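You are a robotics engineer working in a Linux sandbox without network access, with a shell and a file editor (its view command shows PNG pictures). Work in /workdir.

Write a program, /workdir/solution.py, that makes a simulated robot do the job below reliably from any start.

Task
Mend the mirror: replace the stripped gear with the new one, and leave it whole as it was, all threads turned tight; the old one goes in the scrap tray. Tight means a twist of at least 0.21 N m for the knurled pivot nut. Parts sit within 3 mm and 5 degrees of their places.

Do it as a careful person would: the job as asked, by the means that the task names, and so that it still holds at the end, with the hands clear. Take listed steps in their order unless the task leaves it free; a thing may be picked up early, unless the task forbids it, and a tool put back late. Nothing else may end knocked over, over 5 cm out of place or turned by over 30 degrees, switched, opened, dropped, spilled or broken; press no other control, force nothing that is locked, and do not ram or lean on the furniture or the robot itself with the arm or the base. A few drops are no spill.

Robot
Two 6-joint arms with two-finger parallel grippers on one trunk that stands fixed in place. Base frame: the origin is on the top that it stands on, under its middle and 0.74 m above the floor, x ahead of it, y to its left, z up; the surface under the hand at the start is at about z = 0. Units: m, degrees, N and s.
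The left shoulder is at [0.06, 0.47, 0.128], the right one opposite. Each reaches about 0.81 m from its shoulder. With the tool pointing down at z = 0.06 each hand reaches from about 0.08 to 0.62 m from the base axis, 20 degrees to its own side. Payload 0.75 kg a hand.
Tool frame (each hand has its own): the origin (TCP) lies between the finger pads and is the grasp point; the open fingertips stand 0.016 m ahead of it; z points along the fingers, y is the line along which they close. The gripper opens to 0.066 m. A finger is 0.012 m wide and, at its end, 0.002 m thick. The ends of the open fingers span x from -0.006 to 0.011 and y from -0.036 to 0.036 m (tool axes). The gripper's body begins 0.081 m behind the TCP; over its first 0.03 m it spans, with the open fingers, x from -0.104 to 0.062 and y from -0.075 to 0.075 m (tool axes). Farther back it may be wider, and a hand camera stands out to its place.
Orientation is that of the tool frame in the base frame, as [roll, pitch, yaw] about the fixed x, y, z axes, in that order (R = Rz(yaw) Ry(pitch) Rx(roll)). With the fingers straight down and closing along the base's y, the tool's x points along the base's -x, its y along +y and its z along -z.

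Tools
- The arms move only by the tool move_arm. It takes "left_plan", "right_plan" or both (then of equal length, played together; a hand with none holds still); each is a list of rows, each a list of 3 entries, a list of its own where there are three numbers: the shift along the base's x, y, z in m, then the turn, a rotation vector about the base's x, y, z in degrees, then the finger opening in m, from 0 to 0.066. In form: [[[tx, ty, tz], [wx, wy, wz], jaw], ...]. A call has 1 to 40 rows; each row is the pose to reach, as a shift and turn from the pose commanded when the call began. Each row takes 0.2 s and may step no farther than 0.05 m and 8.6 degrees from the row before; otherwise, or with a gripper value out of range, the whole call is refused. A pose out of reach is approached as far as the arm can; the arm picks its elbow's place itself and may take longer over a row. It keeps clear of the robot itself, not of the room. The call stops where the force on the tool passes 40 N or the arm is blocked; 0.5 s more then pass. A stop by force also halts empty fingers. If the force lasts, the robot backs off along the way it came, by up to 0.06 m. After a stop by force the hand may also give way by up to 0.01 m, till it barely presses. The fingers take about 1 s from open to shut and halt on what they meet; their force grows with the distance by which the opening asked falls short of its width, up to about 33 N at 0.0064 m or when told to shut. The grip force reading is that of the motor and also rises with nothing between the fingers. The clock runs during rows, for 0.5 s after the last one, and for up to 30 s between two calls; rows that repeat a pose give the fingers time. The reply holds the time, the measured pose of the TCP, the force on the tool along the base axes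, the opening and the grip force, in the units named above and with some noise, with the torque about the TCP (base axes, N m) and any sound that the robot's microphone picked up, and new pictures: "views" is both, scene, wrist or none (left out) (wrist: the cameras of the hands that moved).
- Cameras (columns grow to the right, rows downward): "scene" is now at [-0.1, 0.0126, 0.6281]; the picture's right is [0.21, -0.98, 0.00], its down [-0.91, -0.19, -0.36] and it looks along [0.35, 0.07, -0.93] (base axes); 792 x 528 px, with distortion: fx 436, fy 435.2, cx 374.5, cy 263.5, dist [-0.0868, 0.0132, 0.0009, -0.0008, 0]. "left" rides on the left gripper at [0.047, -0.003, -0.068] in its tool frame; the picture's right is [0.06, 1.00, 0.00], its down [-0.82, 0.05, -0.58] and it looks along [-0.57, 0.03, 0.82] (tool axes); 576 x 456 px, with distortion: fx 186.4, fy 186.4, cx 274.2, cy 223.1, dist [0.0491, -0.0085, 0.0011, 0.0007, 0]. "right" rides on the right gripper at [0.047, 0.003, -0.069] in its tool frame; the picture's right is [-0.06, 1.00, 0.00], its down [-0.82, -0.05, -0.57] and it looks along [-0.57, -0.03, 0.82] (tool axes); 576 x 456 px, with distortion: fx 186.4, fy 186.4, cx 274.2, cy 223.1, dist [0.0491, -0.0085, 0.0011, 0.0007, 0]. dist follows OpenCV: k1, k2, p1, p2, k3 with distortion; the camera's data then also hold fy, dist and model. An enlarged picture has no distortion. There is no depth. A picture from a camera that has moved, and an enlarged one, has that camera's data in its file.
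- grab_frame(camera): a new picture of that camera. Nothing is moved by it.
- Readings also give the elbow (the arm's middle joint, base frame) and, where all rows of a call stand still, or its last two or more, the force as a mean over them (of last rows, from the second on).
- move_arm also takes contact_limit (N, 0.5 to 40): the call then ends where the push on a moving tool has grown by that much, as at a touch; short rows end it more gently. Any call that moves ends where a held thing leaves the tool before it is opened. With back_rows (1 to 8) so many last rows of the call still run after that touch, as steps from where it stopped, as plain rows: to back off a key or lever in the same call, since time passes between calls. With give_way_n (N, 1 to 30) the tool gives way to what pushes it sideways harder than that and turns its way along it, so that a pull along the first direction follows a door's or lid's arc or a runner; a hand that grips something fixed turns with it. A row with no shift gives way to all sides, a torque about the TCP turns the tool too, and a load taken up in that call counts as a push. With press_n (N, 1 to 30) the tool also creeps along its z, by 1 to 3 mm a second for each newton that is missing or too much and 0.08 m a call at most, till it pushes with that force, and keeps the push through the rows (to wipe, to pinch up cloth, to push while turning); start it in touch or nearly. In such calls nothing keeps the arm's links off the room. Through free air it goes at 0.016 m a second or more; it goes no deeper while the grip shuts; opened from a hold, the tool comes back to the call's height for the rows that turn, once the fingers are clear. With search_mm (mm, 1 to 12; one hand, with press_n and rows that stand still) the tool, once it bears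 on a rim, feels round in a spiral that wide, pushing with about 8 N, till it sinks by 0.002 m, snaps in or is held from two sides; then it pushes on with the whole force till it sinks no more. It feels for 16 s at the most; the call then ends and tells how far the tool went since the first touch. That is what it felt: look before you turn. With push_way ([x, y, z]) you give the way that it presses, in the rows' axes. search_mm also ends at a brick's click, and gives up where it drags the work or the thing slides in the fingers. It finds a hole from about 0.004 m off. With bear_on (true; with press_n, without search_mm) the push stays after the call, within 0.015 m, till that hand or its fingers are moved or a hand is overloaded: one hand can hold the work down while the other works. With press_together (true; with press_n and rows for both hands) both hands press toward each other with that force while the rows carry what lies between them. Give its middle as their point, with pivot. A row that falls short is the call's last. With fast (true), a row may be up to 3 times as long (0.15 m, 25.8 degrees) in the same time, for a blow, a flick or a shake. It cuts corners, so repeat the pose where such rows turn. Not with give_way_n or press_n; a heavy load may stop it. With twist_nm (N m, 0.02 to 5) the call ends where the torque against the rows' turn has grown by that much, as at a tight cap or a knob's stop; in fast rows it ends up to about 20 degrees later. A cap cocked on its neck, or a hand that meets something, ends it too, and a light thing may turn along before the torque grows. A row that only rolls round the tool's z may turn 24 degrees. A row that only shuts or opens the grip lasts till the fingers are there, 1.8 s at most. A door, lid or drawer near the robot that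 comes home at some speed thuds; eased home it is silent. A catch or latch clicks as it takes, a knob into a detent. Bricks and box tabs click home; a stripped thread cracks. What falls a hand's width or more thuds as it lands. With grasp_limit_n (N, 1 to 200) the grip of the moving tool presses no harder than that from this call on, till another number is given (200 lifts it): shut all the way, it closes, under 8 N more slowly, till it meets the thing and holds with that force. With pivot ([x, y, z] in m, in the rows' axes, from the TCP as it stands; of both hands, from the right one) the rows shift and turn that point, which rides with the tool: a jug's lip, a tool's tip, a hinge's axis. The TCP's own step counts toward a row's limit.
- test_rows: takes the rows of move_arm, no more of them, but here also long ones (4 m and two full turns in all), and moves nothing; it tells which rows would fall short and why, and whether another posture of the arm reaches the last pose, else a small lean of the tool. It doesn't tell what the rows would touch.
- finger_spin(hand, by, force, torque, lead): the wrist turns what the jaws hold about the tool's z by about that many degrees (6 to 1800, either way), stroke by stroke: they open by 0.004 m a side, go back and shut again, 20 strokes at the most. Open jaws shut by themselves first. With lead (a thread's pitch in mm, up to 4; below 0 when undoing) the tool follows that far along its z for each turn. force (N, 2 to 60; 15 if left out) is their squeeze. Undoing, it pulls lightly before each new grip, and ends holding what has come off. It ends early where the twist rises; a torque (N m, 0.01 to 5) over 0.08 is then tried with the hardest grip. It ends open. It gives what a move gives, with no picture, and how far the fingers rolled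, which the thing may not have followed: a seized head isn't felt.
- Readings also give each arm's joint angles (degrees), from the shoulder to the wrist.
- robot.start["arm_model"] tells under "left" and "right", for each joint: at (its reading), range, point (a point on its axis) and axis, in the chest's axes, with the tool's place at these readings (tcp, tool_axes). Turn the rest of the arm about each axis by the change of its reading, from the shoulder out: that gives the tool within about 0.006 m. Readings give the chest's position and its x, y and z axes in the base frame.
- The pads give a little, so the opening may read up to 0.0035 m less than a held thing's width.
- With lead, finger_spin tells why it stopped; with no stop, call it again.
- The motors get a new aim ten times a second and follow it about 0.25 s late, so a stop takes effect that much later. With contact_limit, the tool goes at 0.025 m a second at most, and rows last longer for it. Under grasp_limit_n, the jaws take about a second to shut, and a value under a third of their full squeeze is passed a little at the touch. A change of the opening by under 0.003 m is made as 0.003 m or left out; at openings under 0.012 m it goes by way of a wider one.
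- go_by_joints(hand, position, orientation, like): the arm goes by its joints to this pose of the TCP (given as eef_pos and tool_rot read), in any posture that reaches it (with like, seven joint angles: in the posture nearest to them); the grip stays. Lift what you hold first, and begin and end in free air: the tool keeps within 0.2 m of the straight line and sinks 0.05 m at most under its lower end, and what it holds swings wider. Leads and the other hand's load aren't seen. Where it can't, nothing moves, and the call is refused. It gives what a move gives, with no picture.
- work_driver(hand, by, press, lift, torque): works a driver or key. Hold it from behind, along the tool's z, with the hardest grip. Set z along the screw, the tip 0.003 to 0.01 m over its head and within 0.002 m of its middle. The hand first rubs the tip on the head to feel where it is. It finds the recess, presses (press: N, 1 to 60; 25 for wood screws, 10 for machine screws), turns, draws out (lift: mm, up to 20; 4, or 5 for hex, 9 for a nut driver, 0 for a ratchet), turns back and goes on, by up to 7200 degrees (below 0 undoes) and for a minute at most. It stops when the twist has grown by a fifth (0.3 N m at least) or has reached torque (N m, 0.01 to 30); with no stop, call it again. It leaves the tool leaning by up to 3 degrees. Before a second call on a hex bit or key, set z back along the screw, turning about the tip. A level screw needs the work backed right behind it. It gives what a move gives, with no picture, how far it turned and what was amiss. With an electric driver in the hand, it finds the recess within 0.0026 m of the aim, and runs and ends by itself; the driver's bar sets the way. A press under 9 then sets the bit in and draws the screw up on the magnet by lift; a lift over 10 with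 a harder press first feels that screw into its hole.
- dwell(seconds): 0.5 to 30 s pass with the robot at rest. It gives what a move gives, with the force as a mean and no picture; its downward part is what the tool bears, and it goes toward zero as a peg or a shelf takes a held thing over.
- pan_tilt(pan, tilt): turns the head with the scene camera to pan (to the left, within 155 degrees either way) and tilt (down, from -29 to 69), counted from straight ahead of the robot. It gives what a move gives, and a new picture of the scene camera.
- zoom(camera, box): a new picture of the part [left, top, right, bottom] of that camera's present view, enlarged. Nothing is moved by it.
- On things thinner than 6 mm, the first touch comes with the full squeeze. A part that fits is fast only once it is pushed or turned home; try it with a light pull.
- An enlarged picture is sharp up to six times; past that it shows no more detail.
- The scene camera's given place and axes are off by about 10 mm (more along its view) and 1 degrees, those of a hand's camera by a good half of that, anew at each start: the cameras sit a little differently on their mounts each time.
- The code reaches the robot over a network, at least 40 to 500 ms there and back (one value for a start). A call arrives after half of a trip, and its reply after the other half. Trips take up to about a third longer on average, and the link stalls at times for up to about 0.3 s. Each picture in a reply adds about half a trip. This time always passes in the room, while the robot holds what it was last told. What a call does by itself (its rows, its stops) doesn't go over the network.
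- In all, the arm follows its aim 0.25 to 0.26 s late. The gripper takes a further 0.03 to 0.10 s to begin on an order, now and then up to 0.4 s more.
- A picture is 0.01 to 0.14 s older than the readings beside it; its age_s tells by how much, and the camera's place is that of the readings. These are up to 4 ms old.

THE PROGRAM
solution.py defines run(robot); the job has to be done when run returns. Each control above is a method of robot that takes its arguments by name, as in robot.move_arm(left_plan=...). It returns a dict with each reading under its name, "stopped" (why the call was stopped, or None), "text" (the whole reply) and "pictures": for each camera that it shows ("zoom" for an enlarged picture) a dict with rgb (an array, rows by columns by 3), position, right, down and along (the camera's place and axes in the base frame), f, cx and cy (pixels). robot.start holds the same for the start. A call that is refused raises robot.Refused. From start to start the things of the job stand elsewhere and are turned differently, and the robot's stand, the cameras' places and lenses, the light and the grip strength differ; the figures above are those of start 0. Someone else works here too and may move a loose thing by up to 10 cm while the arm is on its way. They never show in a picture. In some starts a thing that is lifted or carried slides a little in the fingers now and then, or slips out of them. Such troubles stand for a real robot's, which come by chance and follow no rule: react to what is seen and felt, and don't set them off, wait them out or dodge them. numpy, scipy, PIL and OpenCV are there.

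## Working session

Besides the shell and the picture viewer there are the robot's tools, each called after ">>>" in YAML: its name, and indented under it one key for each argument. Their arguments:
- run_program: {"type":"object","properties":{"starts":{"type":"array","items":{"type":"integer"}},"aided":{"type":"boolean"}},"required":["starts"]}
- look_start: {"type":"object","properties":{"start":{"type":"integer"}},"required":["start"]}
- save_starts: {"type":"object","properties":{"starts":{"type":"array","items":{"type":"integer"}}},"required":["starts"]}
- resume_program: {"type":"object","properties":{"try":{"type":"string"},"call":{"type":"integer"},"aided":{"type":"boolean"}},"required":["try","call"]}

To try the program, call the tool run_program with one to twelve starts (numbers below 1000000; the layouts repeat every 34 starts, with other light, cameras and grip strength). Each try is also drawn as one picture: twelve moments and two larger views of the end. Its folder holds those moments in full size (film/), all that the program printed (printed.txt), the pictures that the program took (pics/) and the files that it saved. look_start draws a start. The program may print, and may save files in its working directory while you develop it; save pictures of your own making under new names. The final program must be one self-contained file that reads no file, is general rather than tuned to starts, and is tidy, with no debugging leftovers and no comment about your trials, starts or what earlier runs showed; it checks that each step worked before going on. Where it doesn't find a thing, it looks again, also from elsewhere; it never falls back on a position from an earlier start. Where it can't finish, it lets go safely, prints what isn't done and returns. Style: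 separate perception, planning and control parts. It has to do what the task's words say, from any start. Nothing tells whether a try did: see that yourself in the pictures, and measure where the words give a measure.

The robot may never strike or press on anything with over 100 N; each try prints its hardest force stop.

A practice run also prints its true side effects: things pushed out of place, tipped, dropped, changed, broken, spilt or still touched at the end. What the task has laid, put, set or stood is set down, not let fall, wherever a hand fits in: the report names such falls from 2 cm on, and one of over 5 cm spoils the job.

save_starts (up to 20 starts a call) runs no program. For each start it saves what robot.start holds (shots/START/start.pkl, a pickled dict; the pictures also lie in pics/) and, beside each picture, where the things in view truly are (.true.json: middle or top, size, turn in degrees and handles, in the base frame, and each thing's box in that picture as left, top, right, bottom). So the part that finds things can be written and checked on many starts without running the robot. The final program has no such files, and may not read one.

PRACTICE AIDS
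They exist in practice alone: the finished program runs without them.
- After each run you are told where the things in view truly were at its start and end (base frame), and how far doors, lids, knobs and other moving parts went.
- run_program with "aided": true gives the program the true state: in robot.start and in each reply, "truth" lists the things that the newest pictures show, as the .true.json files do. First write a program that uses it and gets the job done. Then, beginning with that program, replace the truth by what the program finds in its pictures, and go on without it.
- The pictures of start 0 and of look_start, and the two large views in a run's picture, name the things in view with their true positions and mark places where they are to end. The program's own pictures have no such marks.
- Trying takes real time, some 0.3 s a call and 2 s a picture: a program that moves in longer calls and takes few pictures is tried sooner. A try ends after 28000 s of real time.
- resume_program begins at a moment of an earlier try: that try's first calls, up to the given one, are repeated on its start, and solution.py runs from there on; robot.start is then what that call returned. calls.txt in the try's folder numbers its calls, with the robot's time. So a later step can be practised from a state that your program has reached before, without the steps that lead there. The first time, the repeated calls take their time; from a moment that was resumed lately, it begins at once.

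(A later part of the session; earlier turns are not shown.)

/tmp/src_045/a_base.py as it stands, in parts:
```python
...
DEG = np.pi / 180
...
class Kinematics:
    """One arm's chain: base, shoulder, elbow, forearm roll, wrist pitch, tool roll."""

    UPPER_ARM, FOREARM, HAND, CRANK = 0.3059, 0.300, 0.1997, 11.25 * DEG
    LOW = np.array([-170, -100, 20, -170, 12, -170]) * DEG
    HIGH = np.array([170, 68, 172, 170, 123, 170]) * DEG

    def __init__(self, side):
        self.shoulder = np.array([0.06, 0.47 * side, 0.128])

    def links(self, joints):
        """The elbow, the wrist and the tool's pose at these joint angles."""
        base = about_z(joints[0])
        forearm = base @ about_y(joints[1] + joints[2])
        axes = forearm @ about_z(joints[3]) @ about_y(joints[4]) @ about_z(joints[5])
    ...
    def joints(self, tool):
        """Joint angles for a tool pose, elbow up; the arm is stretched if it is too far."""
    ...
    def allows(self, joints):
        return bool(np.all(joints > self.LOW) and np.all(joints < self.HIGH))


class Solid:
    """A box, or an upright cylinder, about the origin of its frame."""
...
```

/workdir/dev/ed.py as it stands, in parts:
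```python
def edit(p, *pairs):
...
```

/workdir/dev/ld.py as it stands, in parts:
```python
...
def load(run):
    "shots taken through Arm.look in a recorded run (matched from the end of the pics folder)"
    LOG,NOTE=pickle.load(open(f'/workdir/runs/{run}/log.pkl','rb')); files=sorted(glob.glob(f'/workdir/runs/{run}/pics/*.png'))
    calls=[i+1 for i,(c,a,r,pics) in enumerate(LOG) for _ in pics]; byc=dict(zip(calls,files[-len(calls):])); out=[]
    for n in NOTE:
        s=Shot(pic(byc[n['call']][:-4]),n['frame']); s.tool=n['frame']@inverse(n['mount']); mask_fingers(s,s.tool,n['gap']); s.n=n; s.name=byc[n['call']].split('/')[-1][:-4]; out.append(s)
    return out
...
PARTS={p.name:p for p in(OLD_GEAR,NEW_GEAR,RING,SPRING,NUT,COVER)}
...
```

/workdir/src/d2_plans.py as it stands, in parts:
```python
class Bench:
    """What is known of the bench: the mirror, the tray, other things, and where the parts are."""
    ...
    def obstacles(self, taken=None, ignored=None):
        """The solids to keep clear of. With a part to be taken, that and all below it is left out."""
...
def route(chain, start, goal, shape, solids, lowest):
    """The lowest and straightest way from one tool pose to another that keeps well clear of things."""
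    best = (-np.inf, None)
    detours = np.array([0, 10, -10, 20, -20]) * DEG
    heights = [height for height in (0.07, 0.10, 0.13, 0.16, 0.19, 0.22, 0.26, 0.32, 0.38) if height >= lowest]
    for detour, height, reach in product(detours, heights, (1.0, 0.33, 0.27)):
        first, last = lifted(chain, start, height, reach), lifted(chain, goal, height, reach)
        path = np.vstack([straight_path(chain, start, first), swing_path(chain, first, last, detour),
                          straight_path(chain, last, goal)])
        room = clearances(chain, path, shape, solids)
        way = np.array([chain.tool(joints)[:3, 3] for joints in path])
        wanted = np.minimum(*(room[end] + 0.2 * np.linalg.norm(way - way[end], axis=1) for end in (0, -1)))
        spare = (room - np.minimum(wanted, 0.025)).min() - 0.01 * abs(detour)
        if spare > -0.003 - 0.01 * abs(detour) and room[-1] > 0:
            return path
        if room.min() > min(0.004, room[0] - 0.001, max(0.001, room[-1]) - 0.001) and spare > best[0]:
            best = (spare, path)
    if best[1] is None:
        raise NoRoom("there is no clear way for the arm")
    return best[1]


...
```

```bash
cd /workdir && sed -n 160,175p src/b_things.py; python - <<'E'
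exec(open('/workdir/dev/ld.py').read())
LOG,NOTE=pickle.load(open('runs/049_start33/log.pkl','rb')); S=pickle.load(open('runs/049_start33/states.pkl','rb'))
print(sorted(S)[-30:])
d=pickle.loads(S[647]); b=Bench(); b.mirror,b.tray,b.clutter,b.table=d['mirror'],d['tray'],[Solid(*s) for s in d['clutter']],d['table'].astype(int)
b.mounted=[PARTS[n] for n in d['mounted']]; b.lying={PARTS[n]:f for n,f in d['lying'].items()}
for i,s in enumerate(b.obstacles()): print(i,s.frame[:3,3].round(3),s.half.round(3),s.round)
print(b.mirror.round(3))
for n in NOTE:
    if 630<=n['call']<=660: print({k:v for k,v in n.items() if k not in('offsets',)})
E
grep -n "^6[45][0-9]" runs/049_start33/calls.txt | cut -c1-160; cat runs/049_start33/notes.txt | sed -n 1,400p | tail -70 | cut -c1-200
```

```text
[20, 40, 133, 157, 180, 200, 251, 295, 319, 417, 440, 604, 606, 647, 685]
0 [0.    0.    0.025] [0.054 0.054 0.025] True
1 [0.    0.    0.055] [0.04  0.04  0.055] True
2 [-0.005  0.     0.25 ] [0.032 0.032 0.25 ] True
3 [-0.005  0.     0.6  ] [0.032 0.032 0.1  ] True
4 [ 0.06  -0.47   0.011] [0.108 0.108 0.011] True
5 [ 0.06 -0.47  0.03] [0.088 0.088 0.03 ] True
6 [ 0.06  -0.47   0.085] [0.066 0.066 0.085] True
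7 [0.06  0.47  0.011] [0.108 0.108 0.011] True
8 [0.06 0.47 0.03] [0.088 0.088 0.03 ] True
9 [0.06  0.47  0.085] [0.066 0.066 0.085] True
10 [-0.07  -0.47   0.055] [0.07  0.06  0.055] False
11 [-0.07   0.47   0.055] [0.07  0.06  0.055] False
12 [-0.218 -0.017  0.127] [0.024 0.22  0.152] False
13 [-0.268 -0.02   0.07 ] [0.065 0.22  0.07 ] False
14 [ 0.157 -0.009  0.005] [0.105 0.062 0.006] False
15 [ 0.157 -0.094  0.044] [0.006 0.058 0.034] False
16 [ 0.154 -0.078  0.045] [0.01  0.053 0.034] False
17 [ 0.157 -0.009  0.031] [0.065 0.032 0.02 ] False
18 [0.157 0.023 0.055] [0.058 0.029 0.004] False
19 [0.157 0.01  0.063] [0.039 0.025 0.004] False
20 [0.157 0.037 0.078] [0.01  0.01  0.018] True
21 [0.156 0.168 0.109] [0.103 0.039 0.061] False
22 [ 0.157 -0.004  0.085] [0.008 0.008 0.026] True
23 [ 0.157 -0.004  0.095] [0.005 0.005 0.036] True
24 [ 0.157 -0.004  0.075] [0.02  0.02  0.008] True
25 [ 0.157 -0.004  0.088] [0.018 0.018 0.005] True
26 [ 0.157 -0.004  0.105] [0.014 0.014 0.012] True
27 [ 0.157 -0.004  0.123] [0.016 0.016 0.007] True
28 [0.157 0.012 0.101] [0.043 0.028 0.039] False
29 [ 0.261 -0.059  0.008] [0.02  0.02  0.008] True
30 [0.297 0.262 0.014] [0.002 0.05  0.014] False
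31 [0.281 0.387 0.014] [0.002 0.05  0.014] False
32 [0.337 0.331 0.014] [0.065 0.002 0.014] False
33 [0.241 0.319 0.014] [0.065 0.002 0.014] False
[[ 0.001 -1.     0.001  0.157]
 [ 1.     0.001  0.    -0.004]
 [-0.     0.001  1.    -0.   ]
 [ 0.     0.     0.     1.   ]]
{'call': 638, 'arm': 'right', 'frame': array([[-0.9972,  0.0609,  0.0433,  0.1559],
       [ 0.0747,  0.8118,  0.5791, -0.0328],
       [ 0.0002,  0.5808, -0.8141,  0.2817],
       [ 0.    ,  0.    ,  0.    ,  1.    ]]), 'mount': array([[-0.0666, -0.8121, -0.5796,  0.0449],
       [ 0.9978, -0.0562, -0.036 , -0.0002],
       [-0.0033, -0.5807,  0.8141, -0.0665],
       [ 0.    ,  0.    ,  0.    ,  1.    ]]), 'given': array([[-0.0605, -0.8169, -0.5735,  0.047 ],
       [ 0.9982, -0.0498, -0.0343,  0.0038],
       [-0.0006, -0.5746,  0.8185, -0.0683],
       [ 0.    ,  0.    ,  0.    ,  1.    ]]), 'gap': 0.066, 'tag': 'put on the drive cover', 'truth': [{'name': 'new gear', 'centre': [0.165, 0.0, 0.076], 'size': [0.04, 0.04, 0.015], 'yaw': 114.0, 'tilt': 0, 'foot_top_z': [0.068, 0.083]}, {'name': 'thrust ring', 'centre': [0.165, 0.001, 0.088], 'size': [0.036, 0.036, 0.01], 'yaw': 89.0, 'tilt': 0, 'foot_top_z': [0.083, 0.093]}, {'name': 'pivot spring', 'centre': [0.166, -0.001, 0.105], 'size': [0.028, 0.028, 0.024], 'yaw': -108.0, 'tilt': 180, 'foot_top_z': [0.093, 0.117]}, {'name': 'knurled pivot nut', 'centre': [0.165, 0.0, 0.124], 'size': [0.032, 0.032, 0.014], 'yaw': -8.0, 'tilt': 0, 'foot_top_z': [0.117, 0.131]}, {'name': 'drive cover', 'centre': [0.165, 0.015, 0.102], 'size': [0.086, 0.056, 0.077], 'yaw': 90.0, 'tilt': 0, 'foot_top_z': [0.063, 0.141]}, {'name': 'stripped gear', 'centre': [0.268, -0.058, 0.008], 'size': [0.04, 0.04, 0.015], 'yaw': -165.0, 'tilt': 0, 'foot_top_z': [0.0, 0.015]}, {'name':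 'scrap', 'top': [0.3, 0.326, 0.004], 'size': [0.124, 0.094], 'yaw': 100.0}, {'name': 'scrap tray', 'centre': [0.3, 0.326, 0.014], 'size': [0.13, 0.1, 0.028], 'yaw': 100.0, 'tilt': 0, 'foot_top_z': [0.0, 0.028]}, {'name': 'leaflet', 'centre': [-0.217, -0.015, 0.133], 'size': [0.42, 0.193, 0.265], 'yaw': 95.0, 'tilt': 0, 'foot_top_z': [0.0, 0.265]}], 'load': None, 'grip': None, 'mirror': array([[ 0.0055, -1.    , -0.0009,  0.157 ],
       [ 1.    ,  0.0055,  0.0072, -0.0041],
       [-0.0072, -0.0009,  1.    ,  0.0014],
       [ 0.    ,  0.    ,  0.    ,  1.    ]]), 'mounted': ['new gear', 'thrust ring', 'pivot spring', 'pivot nut', 'drive cover'], 'lying': {'stripped gear': array([[-0.9413,  0.3377,  0.    ,  0.2608],
       [-0.3377, -0.9413,  0.    , -0.0588],
       [ 0.    ,  0.    ,  1.    ,  0.    ],
       [ 0.    ,  0.    ,  0.    ,  1.    ]])}}
{'call': 647, 'arm': 'right', 'frame': array([[-0.9976,  0.0594,  0.0356,  0.1578],
       [ 0.0691,  0.8152,  0.575 , -0.0359],
       [ 0.0052,  0.5761, -0.8173,  0.2742],
       [ 0.    ,  0.    ,  0.    ,  1.    ]]), 'mount': array([[-0.0666, -0.8121, -0.5796,  0.0449],
       [ 0.9978, -0.0562, -0.036 , -0.0002],
       [-0.0033, -0.5807,  0.8141, -0.0665],
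       [ 0.    ,  0.    ,  0.    ,  1.    ]]), 'given': array([[-0.0605, -0.8169, -0.5735,  0.047 ],
       [ 0.9982, -0.0498, -0.0343,  0.0038],
       [-0.0006, -0.5746,  0.8185, -0.0683],
       [ 0.    ,  0.    ,  0.    ,  1.    ]]), 'gap': 0.066, 'tag': 'put on the drive cover', 'truth': [{'name': 'new gear', 'centre': [0.165, 0.0, 0.076], 'size': [0.04, 0.04, 0.015], 'yaw': 114.0, 'tilt': 0, 'foot_top_z': [0.068, 0.083]}, {'name': 'thrust ring', 'centre': [0.165, 0.001, 0.088], 'size': [0.036, 0.036, 0.01], 'yaw': 89.0, 'tilt': 0, 'foot_top_z': [0.083, 0.093]}, {'name': 'pivot spring', 'centre': [0.166, -0.001, 0.105], 'size': [0.028, 0.028, 0.024], 'yaw': -108.0, 'tilt': 180, 'foot_top_z': [0.093, 0.117]}, {'name': 'knurled pivot nut', 'centre': [0.165, 0.0, 0.124], 'size': [0.032, 0.032, 0.014], 'yaw': -8.0, 'tilt': 0, 'foot_top_z': [0.117, 0.131]}, {'name': 'drive cover', 'centre': [0.165, 0.015, 0.101], 'size': [0.086, 0.056, 0.077], 'yaw': 90.0, 'tilt': 0, 'foot_top_z': [0.062, 0.14]}, {'name': 'stripped gear', 'centre': [0.268, -0.058, 0.008], 'size': [0.04, 0.04, 0.015], 'yaw': -165.0, 'tilt': 0, 'foot_top_z': [0.0, 0.015]}, {'name': 'scrap', 'top': [0.3, 0.326, 0.004], 'size': [0.124, 0.094], 'yaw': 100.0}, {'name': 'scrap tray', 'centre': [0.3, 0.326, 0.014], 'size': [0.13, 0.1, 0.028], 'yaw': 100.0, 'tilt': 0, 'foot_top_z': [0.0, 0.028]}, {'name': 'leaflet', 'centre': [-0.217, -0.015, 0.133], 'size': [0.42, 0.193, 0.265], 'yaw': 95.0, 'tilt': 0, 'foot_top_z': [0.0, 0.265]}], 'load': None, 'grip': None, 'mirror': array([[ 0.004 , -1.    ,  0.0007,  0.157 ],
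       [ 1.    ,  0.004 , -0.0026, -0.0043],
       [ 0.0026,  0.0007,  1.    ,  0.0009],
       [ 0.    ,  0.    ,  0.    ,  1.    ]]), 'mounted': ['new gear', 'thrust ring', 'pivot spring', 'pivot nut', 'drive cover'], 'lying': {'stripped gear': array([[-0.9413,  0.3377,  0.    ,  0.2608],
       [-0.3377, -0.9413,  0.    , -0.0588],
       [ 0.    ,  0.    ,  1.    ,  0.    ],
       [ 0.    ,  0.    ,  0.    ,  1.    ]])}}
{'call': 650, 'arm': 'left', 'frame': array([[ 0.5724, -0.6716, -0.4705,  0.3177],
       [-0.82  , -0.469 , -0.3282,  0.0999],
       [-0.0003,  0.5737, -0.8191,  0.3472],
       [ 0.    ,  0.    ,  0.    ,  1.    ]]), 'mount': array([[ 0.0578, -0.8167, -0.5742,  0.0415],
       [ 0.9983,  0.0465,  0.0344, -0.003 ],
       [-0.0014, -0.5752,  0.818 , -0.0669],
       [ 0.    ,  0.    ,  0.    ,  1.    ]]), 'given': array([[ 0.0583, -0.8166, -0.5742,  0.0475],
       [ 0.9983,  0.0481,  0.033 , -0.0027],
       [ 0.0006, -0.5751,  0.8181, -0.0685],
       [ 0.    ,  0.    ,  0.    ,  1.    ]]), 'gap': 0.066, 'tag': 'lay the stripped gear in the scrap tray', 'truth': [{'name': 'new gear', 'centre': [0.165, 0.0, 0.076], 'size': [0.04, 0.04, 0.015], 'yaw': 114.0, 'tilt': 0, 'foot_top_z': [0.068, 0.083]}, {'name': 'thrust ring', 'centre': [0.165, 0.001, 0.088], 'size': [0.036, 0.036, 0.01], 'yaw': 89.0, 'tilt': 0, 'foot_top_z': [0.083, 0.093]}, {'name': 'pivot spring', 'centre': [0.166, -0.001, 0.105], 'size': [0.028, 0.028, 0.024], 'yaw': -108.0, 'tilt': 180, 'foot_top_z': [0.093, 0.117]}, {'name': 'knurled pivot nut', 'centre': [0.165, 0.0, 0.124], 'size': [0.032, 0.032, 0.014], 'yaw': -8.0, 'tilt': 0, 'foot_top_z': [0.117, 0.131]}, {'name': 'drive cover', 'centre': [0.165, 0.015, 0.101], 'size': [0.086, 0.056, 0.077], 'yaw': 90.0, 'tilt': 0, 'foot_top_z':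 [0.062, 0.14]}, {'name': 'stripped gear', 'centre': [0.268, -0.058, 0.008], 'size': [0.04, 0.04, 0.015], 'yaw': -165.0, 'tilt': 0, 'foot_top_z': [0.0, 0.015]}, {'name': 'scrap', 'top': [0.3, 0.326, 0.004], 'size': [0.124, 0.094], 'yaw': 100.0}, {'name': 'scrap tray', 'centre': [0.3, 0.326, 0.014], 'size': [0.13, 0.1, 0.028], 'yaw': 100.0, 'tilt': 0, 'foot_top_z': [0.0, 0.028]}], 'load': None, 'grip': None, 'mirror': array([[ 0.0009, -1.    ,  0.0006,  0.1568],
       [ 1.    ,  0.0009,  0.0004, -0.0043],
       [-0.0004,  0.0006,  1.    , -0.0004],
       [ 0.    ,  0.    ,  0.    ,  1.    ]]), 'mounted': ['new gear', 'thrust ring', 'pivot spring', 'pivot nut', 'drive cover'], 'lying': {'stripped gear': array([[-0.9413,  0.3377,  0.    ,  0.2608],
       [-0.3377, -0.9413,  0.    , -0.0588],
       [ 0.    ,  0.    ,  1.    ,  0.    ],
       [ 0.    ,  0.    ,  0.    ,  1.    ]])}}
{'call': 652, 'arm': 'left', 'frame': array([[ 0.5724, -0.6707, -0.4717,  0.3125],
       [-0.82  , -0.4684, -0.3289,  0.1141],
       [-0.0004,  0.5751, -0.8181,  0.3989],
       [ 0.    ,  0.    ,  0.    ,  1.    ]]), 'mount': array([[ 0.0578, -0.8167, -0.5742,  0.0415],
       [ 0.9983,  0.0465,  0.0344, -0.003 ],
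       [-0.0014, -0.5752,  0.818 , -0.0669],
       [ 0.    ,  0.    ,  0.    ,  1.    ]]), 'given': array([[ 0.0583, -0.8166, -0.5742,  0.0475],
       [ 0.9983,  0.0481,  0.033 , -0.0027],
       [ 0.0006, -0.5751,  0.8181, -0.0685],
       [ 0.    ,  0.    ,  0.    ,  1.    ]]), 'gap': 0.066, 'tag': 'lay the stripped gear in the scrap tray', 'truth': [{'name': 'new gear', 'centre': [0.165, 0.0, 0.076], 'size': [0.04, 0.04, 0.015], 'yaw': 114.0, 'tilt': 0, 'foot_top_z': [0.068, 0.083]}, {'name': 'thrust ring', 'centre': [0.165, 0.001, 0.088], 'size': [0.036, 0.036, 0.01], 'yaw': 89.0, 'tilt': 0, 'foot_top_z': [0.083, 0.093]}, {'name': 'pivot spring', 'centre': [0.166, -0.001, 0.105], 'size': [0.028, 0.028, 0.024], 'yaw': -108.0, 'tilt': 180, 'foot_top_z': [0.093, 0.117]}, {'name': 'knurled pivot nut', 'centre': [0.165, 0.0, 0.124], 'size': [0.032, 0.032, 0.014], 'yaw': -8.0, 'tilt': 0, 'foot_top_z': [0.117, 0.131]}, {'name': 'drive cover', 'centre': [0.165, 0.015, 0.101], 'size': [0.086, 0.056, 0.077], 'yaw': 90.0, 'tilt': 0, 'foot_top_z': [0.062, 0.14]}, {'name': 'stripped gear', 'centre': [0.268, -0.058, 0.008], 'size': [0.04, 0.04, 0.015], 'yaw': -165.0, 'tilt': 0, 'foot_top_z': [0.0, 0.015]}, {'name': 'scrap', 'top': [0.3, 0.326, 0.004], 'size': [0.124, 0.094], 'yaw': 100.0}, {'name': 'scrap tray', 'centre': [0.3, 0.326, 0.014], 'size': [0.13, 0.1, 0.028], 'yaw': 100.0, 'tilt': 0, 'foot_top_z': [0.0, 0.028]}], 'load': None, 'grip': None, 'mirror': array([[ 0.0009, -1.    ,  0.0006,  0.1568],
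       [ 1.    ,  0.0009,  0.0004, -0.0043],
       [-0.0004,  0.0006,  1.    , -0.0004],
       [ 0.    ,  0.    ,  0.    ,  1.    ]]), 'mounted': ['new gear', 'thrust ring', 'pivot spring', 'pivot nut', 'drive cover'], 'lying': {'stripped gear': array([[-0.9413,  0.3377,  0.    ,  0.2608],
       [-0.3377, -0.9413,  0.    , -0.0588],
       [ 0.    ,  0.    ,  1.    ,  0.    ],
       [ 0.    ,  0.    ,  0.    ,  1.    ]])}}
{'call': 657, 'arm': 'left', 'frame': array([[-0.385 ,  0.9065,  0.1734,  0.2554],
       [ 0.9227,  0.3737,  0.0951, -0.0615],
       [ 0.0214,  0.1966, -0.9802,  0.1865],
       [ 0.    ,  0.    ,  0.    ,  1.    ]]), 'mount': array([[ 0.0578, -0.8167, -0.5742,  0.0415],
       [ 0.9983,  0.0465,  0.0344, -0.003 ],
       [-0.0014, -0.5752,  0.818 , -0.0669],
       [ 0.    ,  0.    ,  0.    ,  1.    ]]), 'given': array([[ 0.0583, -0.8166, -0.5742,  0.0475],
       [ 0.9983,  0.0481,  0.033 , -0.0027],
       [ 0.0006, -0.5751,  0.8181, -0.0685],
       [ 0.    ,  0.    ,  0.    ,  1.    ]]), 'gap': 0.0581, 'tag': 'lay the stripped gear in the scrap tray', 'truth': [{'name': 'new gear', 'centre': [0.165, 0.0, 0.076], 'size': [0.04, 0.04, 0.015], 'yaw': 114.0, 'tilt': 0, 'foot_top_z': [0.068, 0.083]}, {'name': 'thrust ring', 'centre': [0.165, 0.001, 0.088], 'size': [0.036, 0.036, 0.01], 'yaw': 89.0, 'tilt': 0, 'foot_top_z': [0.083, 0.093]}, {'name': 'pivot spring', 'centre': [0.166, -0.001, 0.105], 'size': [0.028, 0.028, 0.024], 'yaw': -108.0, 'tilt': 180, 'foot_top_z': [0.093, 0.117]}, {'name': 'knurled pivot nut', 'centre': [0.165, 0.0, 0.124], 'size': [0.032, 0.032, 0.014], 'yaw': -8.0, 'tilt': 0, 'foot_top_z': [0.117, 0.131]}, {'name': 'drive cover', 'centre': [0.165, 0.015, 0.101], 'size': [0.086, 0.056, 0.077], 'yaw': 90.0, 'tilt': 0, 'foot_top_z':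 [0.062, 0.14]}, {'name': 'stripped gear', 'centre': [0.268, -0.058, 0.008], 'size': [0.04, 0.04, 0.015], 'yaw': -165.0, 'tilt': 0, 'foot_top_z': [0.0, 0.015]}, {'name': 'scrap', 'top': [0.3, 0.326, 0.004], 'size': [0.124, 0.094], 'yaw': 100.0}, {'name': 'scrap tray', 'centre': [0.3, 0.326, 0.014], 'size': [0.13, 0.1, 0.028], 'yaw': 100.0, 'tilt': 0, 'foot_top_z': [0.0, 0.028]}], 'load': None, 'grip': None, 'mirror': array([[ 0.0009, -1.    ,  0.0006,  0.1568],
       [ 1.    ,  0.0009,  0.0004, -0.0043],
       [-0.0004,  0.0006,  1.    , -0.0004],
       [ 0.    ,  0.    ,  0.    ,  1.    ]]), 'mounted': ['new gear', 'thrust ring', 'pivot spring', 'pivot nut', 'drive cover'], 'lying': {'stripped gear': array([[-0.9413,  0.3377,  0.    ,  0.2608],
       [-0.3377, -0.9413,  0.    , -0.0588],
       [ 0.    ,  0.    ,  1.    ,  0.    ],
       [ 0.    ,  0.    ,  0.    ,  1.    ]])}}
{'call': 659, 'arm': 'left', 'frame': array([[-0.3882,  0.9059,  0.1693,  0.254 ],
       [ 0.9211,  0.3759,  0.101 , -0.0653],
       [ 0.0278,  0.1952, -0.9804,  0.1221],
       [ 0.    ,  0.    ,  0.    ,  1.    ]]), 'mount': array([[ 0.0578, -0.8167, -0.5742,  0.0415],
       [ 0.9983,  0.0465,  0.0344, -0.003 ],
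       [-0.0014, -0.5752,  0.818 , -0.0669],
       [ 0.    ,  0.    ,  0.    ,  1.    ]]), 'given': array([[ 0.0583, -0.8166, -0.5742,  0.0475],
       [ 0.9983,  0.0481,  0.033 , -0.0027],
       [ 0.0006, -0.5751,  0.8181, -0.0685],
       [ 0.    ,  0.    ,  0.    ,  1.    ]]), 'gap': 0.0581, 'tag': 'lay the stripped gear in the scrap tray', 'truth': [{'name': 'new gear', 'centre': [0.165, 0.0, 0.076], 'size': [0.04, 0.04, 0.015], 'yaw': 114.0, 'tilt': 0, 'foot_top_z': [0.068, 0.083]}, {'name': 'thrust ring', 'centre': [0.165, 0.001, 0.088], 'size': [0.036, 0.036, 0.01], 'yaw': 89.0, 'tilt': 0, 'foot_top_z': [0.083, 0.093]}, {'name': 'pivot spring', 'centre': [0.166, -0.001, 0.105], 'size': [0.028, 0.028, 0.024], 'yaw': -108.0, 'tilt': 180, 'foot_top_z': [0.093, 0.117]}, {'name': 'knurled pivot nut', 'centre': [0.165, 0.0, 0.124], 'size': [0.032, 0.032, 0.014], 'yaw': -8.0, 'tilt': 0, 'foot_top_z': [0.117, 0.131]}, {'name': 'drive cover', 'centre': [0.165, 0.015, 0.101], 'size': [0.086, 0.056, 0.077], 'yaw': 90.0, 'tilt': 0, 'foot_top_z': [0.062, 0.14]}, {'name': 'stripped gear', 'centre': [0.268, -0.058, 0.008], 'size': [0.04, 0.04, 0.015], 'yaw': -165.0, 'tilt': 0, 'foot_top_z': [0.0, 0.015]}, {'name': 'scrap', 'top': [0.3, 0.326, 0.004], 'size': [0.124, 0.094], 'yaw': 100.0}, {'name': 'scrap tray', 'centre': [0.3, 0.326, 0.014], 'size': [0.13, 0.1, 0.028], 'yaw': 100.0, 'tilt': 0, 'foot_top_z': [0.0, 0.028]}], 'load': None, 'grip': None, 'mirror': array([[ 0.0009, -1.    ,  0.0006,  0.1568],
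       [ 1.    ,  0.0009,  0.0004, -0.0043],
       [-0.0004,  0.0006,  1.    , -0.0004],
       [ 0.    ,  0.    ,  0.    ,  1.    ]]), 'mounted': ['new gear', 'thrust ring', 'pivot spring', 'pivot nut', 'drive cover'], 'lying': {'stripped gear': array([[-0.938 ,  0.3465, -0.    ,  0.2564],
       [-0.3465, -0.938 , -0.    , -0.0605],
       [-0.    , -0.    ,  1.    ,  0.0016],
       [ 0.    ,  0.    ,  0.    ,  1.    ]])}}
640:640 935.2 s move_arm
641:641 936.0 s move_arm
642:642 936.8 s move_arm
643:643 937.7 s move_arm
644:644 938.8 s move_arm
645:645 940.1 s move_arm
646:646 941.5 s move_arm
647:647 941.6 s zoom
648:648 947.0 s move_arm
649:649 953.0 s move_arm
650:650 953.0 s zoom
651:651 959.9 s move_arm
652:652 959.9 s zoom
653:653 969.0 s move_arm
654:654 969.8 s go_by_joints
655:655 970.9 s move_arm
656:656 974.4 s move_arm
657:657 974.4 s zoom
658:658 977.3 s move_arm
659:659 977.4 s zoom
[545] run 0.1206 0.0600 0.0017
[551] run 0.1195 0.0300 0.0004
[556] run 0.1193 0.0700 0.0000
[557] run 0.1191 0.0200 0.0001
[558] run 0.1189 0.0500 0.0001
[559] run 0.1187 0.0400 0.0002
[560] run 0.1184 0.0600 0.0002
[564] run 0.1182 0.0400 0.0000
[565] run 0.1180 0.0100 0.0001
[566] run 0.1178 0.0600 0.0001
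[567] run 0.1176 0.0700 0.0002
[568] run 0.1174 0.0200 0.0004
[574] run 0.1172 0.0800 0.0021
[575] run 0.1169 0.0700 0.0035
[580] tighten 0.0400 0.0000 0.0400
[581] tighten 0.0200 0.0000 0.0400
[582] tighten 0.0700 0.0000 0.0400
[583] tighten 0.1000 0.0000 0.0400
[584] tighten 0.1600 0.0000 0.0400
[589] tighten 0.1200 0.1775 0.0400
[594] tighten 0.2400 0.2325 0.0400
[599] tighten 0.2900 0.3275 0.0400
[604] sight post  0.81/583 [ 0. -0. -0.] deg [-0.2 -0.  -0. ] mm
[604] on post pivot nut 1.2000 0.0000
== tip drive cover call 604 t 887.8
[604] TROUBLE in tip dev flip has no room
== put on the drive cover call 606 t 891.1
[608] find drive cover 1.00/124 [-0. -0. -0.] deg [ 0.2 -0.8 -1.6] mm
[610] find drive cover 1.00/124 [-0.   0.  -0.1] deg [-0.2  0.7  0.4] mm
[617] load drive cover 0.99/164 [0.1 0.3 0. ] deg [ 0.4 -0.1 -0.7] mm
[617] square [ 0.1 -0.3  0. ] deg [-0.7  0.  -1.1] mm
[619] load drive cover 0.93/164 [ 0.1  0.  -0. ] deg [ 0.  -0.   0.1] mm
[619] square [ 0.2 -0.4  0. ] deg [-0.7  0.  -1. ] mm
[625] feel 21.7000 -0.7000 1.4000
[626] feel 19.3000 2.3000 -1.5000
[627] feel 16.9000 1.5000 1.9000
[628] feel 14.5000 3.6000 -2.8000
[629] feel 12.0000 1.5000 3.6000
[630] feel 9.6000 3.4000 -2.2000
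[631] feel 7.2000 3.4000 3.0000
[632] feel 4.8000 5.6000 4.2000
[633] feel 2.4000 7.7000 9.0000
[633] fed 0.1000 9.0000 [ 0.5 -0.   0. ] deg [-0.1 -0.2  0. ] mm
[638] sight post  0.84/239 [0.6 0.1 0.1] deg [ 0.  -0.2 -0.6] mm
[638] on post drive cover 1.1812 0.0000
[644] SOUND snap
[644] pressed 0.0080 8.5000
[647] sight post  0.78/241 [-0.2 -0.   0.2] deg [-0.2 -0.  -1.3] mm
[647] on post drive cover 1.2760 0.0000
== lay the stripped gear in the scrap tray call 647 t 941.5
[650] find mirror left 0.62/310 [-0.8 -1.3  1.8] deg [ 17.6 -11.3  -4.4] mm
[652] find mirror left 0.67/301 [-0.8 -1.4  2.1] deg [ 19.4 -13.2  -3.5] mm
[652] offsets [-0.3, -0.6, 0.5, -0.9, 1.5, 1.0]
[653] STOP stopped in row 24 (left hand): the force on the tool passed its limit at 62 N (the readings are from after the stop); the commanded pose is now the me
[653] TROUBLE the left arm was stopped: stopped in row 24 (left hand): the force on the tool passed its limit at 62 N (the readings are from after the stop); the commanded pose is now the measured one
[657] find stripped gear 0.75/144 [ 0.  -0.   0.5] deg [-4.4 -1.7  1.6] mm
[659] find stripped gear 0.79/144 [-0.   0.  -0.1] deg [-0.6 -0.6 -0.1] mm
[666] load stripped gear 0.76/123 [-0.1 -0.4 -0.1] deg [-0.2  0.1  0.1] mm
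[669] spot tray 0.9481
[670] load stripped gear 0.88/123 [-0.   0.7  0. ] deg [ 0.2 -0.  -0. ] mm
[674] feel 34.3000 -1.5000 1.6000
[675] feel 31.8000 -1.5000 1.2000
[676] feel 29.4000 -0.0000 3.1000
[677] feel 26.9000 0.5000 3.0000
[678] feel 24.5000 0.2000 5.9000
[679] feel 22.0000 1.6000 10.2000
[679] rest stripped gear -0.0003
[684] spot tray 0.9616
[685] in tray 0.69/144 [-0.  0. -2.] deg [1.  2.1 1.6] mm
== clear the hands call 685 t 1015.3
```

```bash
cd /workdir && cat src/e2_hand.py src/f1_lookout.py
```

```text
class Hand(Arm):
    """An arm at work on the bench. grip is the pose of its load in the tool's frame."""

    FULL_GRIP = 200
    TOUCH, FIRM = 9.0, 16.0

    def __init__(self, link, name, bench):
        super().__init__(link, name)
        self.bench, self.partner = bench, None
        self.load, self.grip = None, None
        self.resting, self.calibrated = False, False
        self.balked = []

    @property
    def shape(self):
        return hand_points(self.jaw) if self.load is None else loaded_shape(self.load, self.grip, self.gap)

    @property
    def hulls(self):
        """Sets of points that enclose the arm's links, the hand and its load."""
        elbow, wrist, tool = self.chain.links(self.joints)
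        spine = [self.chain.shoulder, elbow, wrist, place(tool, [0, 0, -0.12])]
        return [rounded(ends, 0.06) for ends in zip(spine, spine[1:])] + [rounded(place(tool, self.shape), 0.012)]

    # ---- Moving

    def send(self, aims, **options):
        stopped = super().send(aims, **options)
        if self.load is not None and (not self.spans(self.load, self.grip) or "left the tool" in (stopped or "")):
            part = self.load
            self.bench.lose(part)
            self.bench.last_seen[part] = self.let_go()
            raise Trouble(f"the {part.name} slipped from the fingers")
        return stopped

    def way_to(self, goal):
        """A load is carried low; an empty hand stays over any part that may have been moved."""
        return route(self.chain, self.pose, goal, self.shape, self.bench.obstacles(), 0.07 if self.load else 0.13)

    def travel(self, goal, to_rest=False):
        """Go to a pose by a clear way, once the other arm is out of the way."""
        if not to_rest:
            self.partner.rest()
        if not self.anchored:
            self.anchor()
        self.resting = False
        stopped = self.follow(self.way_to(goal))
        if stopped:
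            raise Trouble(f"the {self.name} arm was stopped: {stopped}")
        self.resting = to_rest

    def first_in_reach(self, choices, least_room, approach=0.09):
        """The first of these tool poses that has room, and that the robot will go to beside its own body.

        The robot is asked about a way a little lower and nearer to the shoulder, since the aims overshoot.
        """
        body = [solid.grown(0.02) for solid in ROBOT_BODY]
        for choice in [choice for choice in choices if choice.room > least_room][:40]:
            above = lifted(self.chain, choice.tool, choice.tool[2, 3] + approach)
            overshoot = 0.003 * unit((self.chain.shoulder - above[:3, 3]) * [1, 1, 0]) - 0.004 * UP
            descent = straight_path(self.chain, shifted(above, overshoot), shifted(choice.tool, overshoot))
            with suppress(Trouble):
                way = self.way_to(above)
                if clearances(self.chain, descent, self.shape, body).min() >= AMPLE_ROOM:
                    return choice.tool
                self.partner.rest()
                if self.can_follow(np.vstack([way, descent])):
                    return choice.tool
        return None

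    def room_at(self, tool, part):
        """The room that the arm has at a grasp of a part, with the fingers open or shut on it."""
        shape = hand_points(part.opening, 2 * part.radius)
        return clearances(self.chain, [self.chain.joints(tool)], shape, self.bench.obstacles(part))[0]

    def balk(self, grasp):
        self.balked.append(grasp)
        raise Trouble(f"the {self.name} hand is held up on its way to a part")

    def was_balked_at(self, grasp):
        steps = [difference(grasp, other) for other in self.balked]
        return any(length(step[:3]) < 7 * DEG and length(step[3:]) < 0.012 for step in steps)

    def approach(self, goal, grasp, pace=0.008):
        """Go straight to a pose on the way to a grasp."""
        if self.line_to(goal, pace):
            self.balk(grasp)

    def approach_by_feel(self, grasp):
        """Go down to a grasp in a tight place; a touch near the end is as far as the hand goes."""
        self.come_to(raised(grasp, self.pose[2, 3] - grasp[2, 3]))
        left = max(0.0, self.feel_down(grasp))
        if self.push < self.TOUCH:
            self.come_to(grasp)
        elif left < 0.006:
            self.come_to(raised(grasp, left + 0.001))
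        else:
            self.balk(grasp)

    def go_to_view(self, position, heading):
        self.jaw = WIDE_OPEN
        self.travel(plan_view(self.chain, position, heading, self.shape, self.bench.obstacles()))

    def rest(self):
        if not self.resting:
            self.travel(hanging(self.chain.shoulder + [0.2, 0.0, 0.14], np.pi), to_rest=True)

    def rise(self, height, pace=0.012):
        self.line_to(lifted(self.chain, self.pose, self.pose[2, 3] + height), pace)

    def lower_to(self, goal):
        """Aim down at a pose; returns how far above it the tool stays."""
        self.line_to(goal, 0.006, free=False)
        return self.pose[2, 3] - goal[2, 3]

    def feel_down(self, goal, hardness=TOUCH):
        """Go down toward a pose in short steps until something bears the tool; returns the height left.

        Bearing shows as a rise of the push, and of the height by which the soft arm trails its aim.
        """
        left, strains = self.pose[2, 3] - goal[2, 3], [6.0]
        for aim in np.linspace(left, 0.0, 2 + int(max(0.0, left) / 0.0026))[1:]:
            lag = self.lower_to(raised(goal, aim))
            strain = self.push + 1500 * lag
            note("feel", round(1e3 * aim, 1), round(1e3 * lag, 1), self.push, quiet=True)
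            if strain > np.median(strains) + hardness:
                break
            strains.append(strain)
        return self.pose[2, 3] - goal[2, 3]

    def relax(self):
        """Stop pushing."""
        self.send([self.aim_for(self.joints)])

    def steady_twist(self, readings=4):
        twists = []
        for _ in range(readings):
            self.link.call("dwell", seconds=0.5)
            twists.append(self.twist)
        return float(np.mean(twists))

    # ---- Holding

    def spans(self, part, grip):
        return -0.0055 < self.gap - (COVER_WALL if part.is_pinched(grip) else 2 * part.radius) < 0.0012

    def close_on(self, part, frame, force=FULL_GRIP):
        """Shut the fingers on a part that stands at this pose."""
        self.set_jaw(0.0, grasp_limit_n=force)
        grip = inverse(self.pose) @ frame
        if not self.spans(part, grip):
            self.set_jaw(part.opening)
            raise Trouble(f"the fingers missed the {part.name}")
        if not part.is_pinched(grip):
            grip[1, 3] -= place(grip, part.middle)[1]
        self.load, self.grip = part, grip

    def let_go(self, opening=None):
        """Open the fingers; returns the pose at which the load stays."""
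        part, frame = self.load, self.pose @ self.grip
        self.load = None
        self.set_jaw(opening or part.opening)
        return frame

    # ---- Seeing

    def look(self, points=None, past_load=False):
        shot = super().look(points)
        if past_load and self.load is not None:
            shot.mask_out(place(self.pose @ self.grip, self.load.points))
        return shot

    def see(self, frame, half_width, height):
        """An enlarged shot of the space over a pose."""
        return self.look(place(frame, space_over(half_width, height)), past_load=True)

    def see_load(self):
        """Measure how the load sits in the fingers; returns whether it could be made out."""
        part = self.load
        shot = self.look(place(self.pose @ self.grip, 1.2 * part.points)).within(self.pose)
        fit = fit_held(shot, part, self.grip)
        note("load", part.name, fit, self.grip)
        if fit.support > 0.5:
            self.grip = fit.frame
        return fit.support > 0.5

    def level_by(self, seen, known, doubt):
        """Work out the joints' offsets from a thing as just seen, whose pose is known but for some doubt."""
        read, in_tool = self.joints - self.offsets, inverse(self.pose) @ seen

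        def misses(offsets):
            frame = self.chain.tool(read + offsets) @ in_tool
            return np.r_[difference(frame, known) / doubt, offsets / (1.2 * DEG)]

        self.offsets = least_squares(misses, self.offsets).x
        note("offsets", np.degrees(self.offsets).round(1).tolist())
        return self.pose @ in_tool


# ======================================================================================
# The job
# ======================================================================================

class Lookout:
    """Keeps what is known of the bench up to date, with the head's camera and the hands' cameras."""

    TILT = 69
    # How far, in turn and shift, a hand's view of the mirror may differ from what was known of it.
    FROM_OVERVIEW = np.array([0.1 * DEG, 0.1 * DEG, 1.2 * DEG, 0.01, 0.01, 0.0005])
    FROM_OTHER_HAND = np.array([0.4 * DEG, 0.4 * DEG, 0.8 * DEG, 0.002, 0.002, 0.002])

    def __init__(self, link, bench, hands):
        self.link, self.bench, self.hands = link, bench, hands
        self.head_shift = np.zeros(3)
        self.finds = []

    def head_shot(self, picture):
        return Shot(picture, shifted(Shot.given_frame(picture), self.head_shift))

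    def overview(self, pan=0, tilt=TILT):
        shot = self.head_shot(self.link.call("pan_tilt", pan=pan, tilt=tilt)["pictures"]["scene"])
        for hand in self.hands:
            shot.mask_out(*hand.hulls)
        return shot

    def survey(self):
        """Find the mirror and what stands round it. The mirror's height corrects that of the head's camera."""
        bench = self.bench
        for pan, tilt in ((0, self.TILT), (30, 62), (-30, 62), (0, 50)):
            shot = self.overview(pan, tilt)
            mirror = spot_mirror(shot, bench.mounted)
            if mirror is not None:
                bench.mirror, self.head_shift = levelled(mirror), -mirror[2, 3] * UP
                shot.frame = shifted(shot.frame, self.head_shift)
                board = spot_board(shot, bench.mirror)
                bench.clutter = [] if board is None else [solid.moved(board) for solid in BOARD]
                bench.edge = spot_table_edge(shot, bench.mirror, bench.obstacles())
                self.look_round(shot)
                return
        raise Trouble("the mirror is not to be seen")

    def look_round(self, shot=None):
        """See afresh where the table is bare and where the tray stands."""
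        bench, shot = self.bench, shot or self.overview()
        self.note_tray(shot)
        bench.note_table(spot_bare_table(shot, bench.obstacles()))

    def note_tray(self, shot):
        tray = spot_tray(shot, self.bench.mirror)
        if tray is not None:
            self.bench.tray = tray
        return tray is not None

    def see_mirror(self, hand, known, at_post):
        """The mirror's pose as a hand's camera sees it, from over the post or from beside the head."""
        position = place(known, 0.28 * UP) if at_post else plan_side_view(hand.chain, known)
        outward = -known[:3, 0] if at_post else position - known[:3, 3]
        doubt = [0.012, 0.012, 0.005] if at_post else [0.008, 0.008, 0.003]
        for rise, least_support in ((0.0, 0.65), (0.05, 0.6), (-0.03, 0.5)):
            hand.go_to_view(position + rise * UP, np.arctan2(outward[1], outward[0]))
            shot = hand.look(place(known, grid([-0.135, 0.12], [-0.08, 0.08], [0.0, 0.11])))
            fit = find_mirror_from_hand(shot, known, self.bench.mounted, doubt)
            note("find mirror", hand.name, fit, known)
            if fit.support > least_support:
                return fit.frame
        raise Trouble(f"the {hand.name} camera does not find the mirror")

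    def calibrate(self, hand, at_post):
        """Learn from a view of the mirror how the arm's readings are off."""
        bench, known = self.bench, levelled(self.bench.mirror)
        if hand.calibrated:
            return
        seen = self.see_mirror(hand, known, at_post)
        seen = hand.level_by(seen, known, self.FROM_OVERVIEW if at_post else self.FROM_OTHER_HAND)
        if at_post:
            bench.mirror = seen
            self.sight_post(hand)
            bench.mirror = hand.level_by(bench.mirror, known, self.FROM_OVERVIEW)
            shift = (bench.mirror - known)[:3, 3] * [1, 1, 0]
            self.head_shift += shift
            bench.clutter = [solid.moved(pose(shift)) for solid in bench.clutter]
        hand.calibrated = True

    def view_drive(self, hand, covered):
        """Go over the drive; returns a shot of it and the plate."""
        mirror = self.bench.mirror
        hand.travel(mirror @ hanging([0.016, 0, 0.21] if covered else [0, 0, 0.18], np.pi))
        return hand.look(place(mirror, grid([-0.10, 0.10], [-0.065, 0.065], [0.01, 0.09])), past_load=True)

    def sight_post(self, hand):
        """Go over the post and refine the mirror's pose from there; returns the shots, the closest last."""
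        bench = self.bench
        shots = [self.view_drive(hand, COVER in bench.mounted)]
        if COVER not in bench.mounted:
            shots.append(hand.see(raised(bench.mirror, 0.07), 0.028, 0.075))
        fit = fit_mirror(shots, bench.mirror, bench.mounted)
        note("sight post", "", fit, bench.mirror)
        if fit.support < 0.4:
            raise Trouble("the hand's camera has lost the mirror")
        bench.mirror = fit.frame
        return shots

    def search_mirror(self, hand, part):
        """Look for a fallen part on the drive and on the plate; returns whether it is there."""
        bench, hand.jaw = self.bench, part.opening
        if part is COVER:
            frame = find_loose_cover(self.view_drive(hand, covered=True), bench.mirror)
        else:
            shots = self.sight_post(hand)
            if COVER not in bench.mounted and height_on_post(shots[-1], bench.mirror, part):
                bench.mounted.append(part)
                return True
            frame = find_on_plate(shots[0], bench.mirror, part)
        if frame is not None:
            bench.find(part, frame)
        return frame is not None

    def view_from_hand(self, hand, position, heading):
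        """The view from a position, unless the hand cannot get there."""
        self.calibrate(hand, at_post=False)
        with suppress(NoRoom):
            hand.go_to_view(position, heading)
            yield hand.look(), hand.look

    def view_from_head(self):
        shot = self.overview()
        self.look_round(shot)
        return shot, lambda points: self.head_shot(
            self.link.call("zoom", camera="scene", box=zoom_box(shot, points))["pictures"]["zoom"])

    def views(self, last_seen):
        """Wide shots of the table, each with the means to enlarge a part of it."""
        hands = sorted((hand for hand in self.hands if hand.load is None), key=lambda hand: hand.resting)
        if last_seen is not None and hands:
            yield from self.view_from_hand(hands[0], np.r_[last_seen[:2, 3], 0.26], heading_of(hands[0].pose))
        yield self.view_from_head()
        for hand in hands:
            side = np.sign(hand.chain.shoulder[1])
            for x, y, heading in ((0.30, 0.08, 90), (0.30, 0.30, 90), (0.03, 0.24, 180), (0.20, 0.20, 0)):
                yield from self.view_from_hand(hand, np.array([x, side * y, 0.30]), side * heading * DEG)

    def sightings(self, part):
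        """Poses at which a part seems to lie, first where it was last seen and then all over the table."""
        bench, last_seen = self.bench, self.bench.last_seen.get(part)
        below = [] if last_seen is None else [place(last_seen, part.middle)]
        for shot, enlarge in self.views(last_seen):
            for spot in map(bench.spot_under, spot_likely_places(shot, part, bench.obstacles())[:5] + below):
                close = enlarge(spot + space_over(part.body.half[0] + 0.03, part.height))
                frame = recognise(close, part, spot, 0.025)
                if frame is not None and not bench.is_in_mirror(place(frame, part.middle)):
                    yield bench.standing(part, frame)
            below = []

    def search_table(self, part):
        """Returns whether a part is found on the table. A find that twice came to nothing is the last resort."""
        chosen = None
        for frame in self.sightings(part):
            if sum(length((frame - find)[:3, 3]) < 0.03 for find in self.finds) < 2:
                chosen = frame
                break
            chosen = frame if chosen is None else chosen
        if chosen is not None:
            self.finds.append(chosen)
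            self.bench.find(part, chosen)
        return chosen is not None

    def view_end_of_cover(self, hand):
        """Look at a cover that lies on its side from beyond one end, to see which end is the open one."""
        cover = self.bench.lying[COVER]
        middle = place(cover, COVER.middle)
        outward = cover[:3, 2] * np.sign(cover[:3, 2] @ (hand.chain.shoulder + [0.2, 0, 0] - middle) + 1e-9)
        hand.go_to_view(middle + 0.1 * outward + 0.15 * UP, np.arctan2(outward[1], outward[0]))
        if is_reversed(hand.see(cover, COVER.body.half[0] + 0.02, COVER.height), cover):
            self.bench.find(COVER, cover @ COVER.flip)
```

```bash
cd /workdir && python - <<'E'
exec(open('dev/ed.py').read())
edit('src/a_base.py',('''        return bool(np.all(joints > self.LOW) and np.all(joints < self.HIGH))
''','''        return bool(np.all(joints > self.low) and np.all(joints < self.high))

    def widened(self, joints):
        """The chain with ranges that take in a posture which the arm already has."""
        chain = copy(self)
        chain.low, chain.high = np.minimum(self.low, joints - 0.5 * DEG), np.maximum(self.high, joints + 0.5 * DEG)
        return chain
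'''),('''    LOW = np.array([-170, -100, 20, -170, 12, -170]) * DEG
    HIGH = np.array([170, 68, 172, 170, 123, 170]) * DEG
''',''),('''        self.shoulder = np.array([0.06, 0.47 * side, 0.128])
''','''        self.shoulder = np.array([0.06, 0.47 * side, 0.128])
        self.low = np.array([-170, -100, 20, -170, 12, -170]) * DEG
        self.high = np.array([170, 68, 172, 170, 123, 170]) * DEG
'''))
edit('src/d2_plans.py',('''    best = (-np.inf, None)
    detours =''','''    chain, best = chain.widened(chain.joints(start)), (-np.inf, None)
    detours ='''))
E
grep -n "\.LOW\|\.HIGH" src/*.py dev/*.py; grep -n "clearances(" src/*.py; ./build.sh dev/rec.py; cat dev/ld.py; cat /tmp/mk.sh /tmp/mk2.sh
```

```text
src/d2_plans.py:90:def clearances(chain, postures, shape, solids):
src/d2_plans.py:125:        if clearances(chain, [chain.joints(tool)], shape, solids)[0] > 0.025:
src/d2_plans.py:146:        room = clearances(chain, path, shape, solids)
src/d2_plans.py:206:    room = clearances(chain, postures, shape, solids)
src/d2_plans.py:211:            room[open_] = np.minimum(room[open_], clearances(chain, above, shape, solids))
src/d2_plans.py:356:    room = clearances(chain, postures, hand_points(WIDE_OPEN), solids)
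src/e2_hand.py:66:                if clearances(self.chain, descent, self.shape, body).min() >= AMPLE_ROOM:
src/e2_hand.py:76:        return clearances(self.chain, [self.chain.joints(tool)], shape, self.bench.obstacles(part))[0]
"""load src modules into one namespace + dev helpers"""
import glob,json,pickle,sys,time
for _f in sorted(glob.glob('/workdir/src/*.py')): exec(compile(open(_f).read(),_f,'exec'))
np.set_printoptions(precision=4,suppress=True,linewidth=180)
def pic(path):
    j=json.load(open(path+'.json')); j['rgb']=cv2.imread(path+'.png')[:,:,::-1].copy(); return j
def rpy(v): return Rotation.from_euler('xyz',v,degrees=True).as_matrix()
def canvas(shot,scale=1,gamma=.7):
    im=(255*(shot.rgb/255.)**gamma).astype(np.uint8); im[~shot.free]=im[~shot.free]//2+np.array([60,0,60],np.uint8)
    return cv2.resize(im,None,fx=scale,fy=scale,interpolation=cv2.INTER_CUBIC)
def dots(im,px,scale=1,col=(0,255,0),r=1):
    for p in px:
        if abs(p).max()<5000: cv2.circle(im,tuple(np.round(((p+.5)*scale-.5)*16).astype(int).tolist()),int(16*r),col,-1,cv2.LINE_AA,4)
    return im
def sheet(ims,cols,path='/tmp/m.png',labels=None):
    h=max(i.shape[0] for i in ims); w=max(i.shape[1] for i in ims); rows=-(-len(ims)//cols); S=np.zeros((rows*h,cols*w,3),np.uint8)
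    for k,i in enumerate(ims):
        if labels: cv2.putText(i,str(labels[k]),(4,14),cv2.FONT_HERSHEY_SIMPLEX,.45,(0,255,255),1,cv2.LINE_AA)
        S[k//cols*h:k//cols*h+i.shape[0],k%cols*w:k%cols*w+i.shape[1]]=i
    cv2.imwrite(path,S[:,:,::-1])
def fmt(d): return '%s deg %s mm'%(np.degrees(d[:3]).round(2),(d[3:]*1e3).round(1))
def load(run):
    "shots taken through Arm.look in a recorded run (matched from the end of the pics folder)"
    LOG,NOTE=pickle.load(open(f'/workdir/runs/{run}/log.pkl','rb')); files=sorted(glob.glob(f'/workdir/runs/{run}/pics/*.png'))
    calls=[i+1 for i,(c,a,r,pics) in enumerate(LOG) for _ in pics]; byc=dict(zip(calls,files[-len(calls):])); out=[]
    for n in NOTE:
        s=Shot(pic(byc[n['call']][:-4]),n['frame']); s.tool=n['frame']@inverse(n['mount']); mask_fingers(s,s.tool,n['gap']); s.n=n; s.name=byc[n['call']].split('/')[-1][:-4]; out.append(s)
    return out
def overlay(s,outline_of,frame,scale=1):
    O,px,n=visible_edges(s,outline_of,frame); im=canvas(s,scale)
    if len(O):
        off,st=s.edges_near(px,n,O[:,6],2); ok=(st>.02)&(abs(off)<1.2); dots(im,px[ok],scale); dots(im,px[~ok],scale,(255,0,0))
    return im
PARTS={p.name:p for p in(OLD_GEAR,NEW_GEAR,RING,SPRING,NUT,COVER)}
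def by_call(run,base=0): return {s.n['call']+base:s for s in load(run)}
QUIET=[False]
def note(*a,quiet=False):
    if not QUIET[0] and not quiet: print('  ',*[('%.2f/%d'%(x.support,x.seen) if isinstance(x,Fit) else '' if isinstance(x,np.ndarray) else '%.4f'%x if isinstance(x,float) else x) for x in a],end='')
cd /workdir; (OMP_NUM_THREADS=1 python3 dev/mock.py $1 > /tmp/o0.txt 2>&1 & OMP_NUM_THREADS=1 python3 dev/mock.py $2 > /tmp/o1.txt 2>&1; wait); cat /tmp/o0.txt /tmp/o1.txt | sed 's/tray.*calls/calls/' | cut -c1-190
cd /workdir; (OMP_NUM_THREADS=1 python3 dev/mock2.py $1 > /tmp/p0.txt 2>&1 & OMP_NUM_THREADS=1 python3 dev/mock2.py $2 > /tmp/p1.txt 2>&1; wait)
cat /tmp/p0.txt /tmp/p1.txt > /tmp/p_$3.txt; echo "OK $(grep -c ' OK ' /tmp/p_$3.txt) of $(grep -cE '^[0-9]+ ' /tmp/p_$3.txt)"; grep -vE ' OK ' /tmp/p_$3.txt | sed -E 's/tray.*(MOVED|DROPPED)/\1/; s/stroke [0-9]+ //g; s/risk.*edge [-0-9]+//' | cut -c1-330
```

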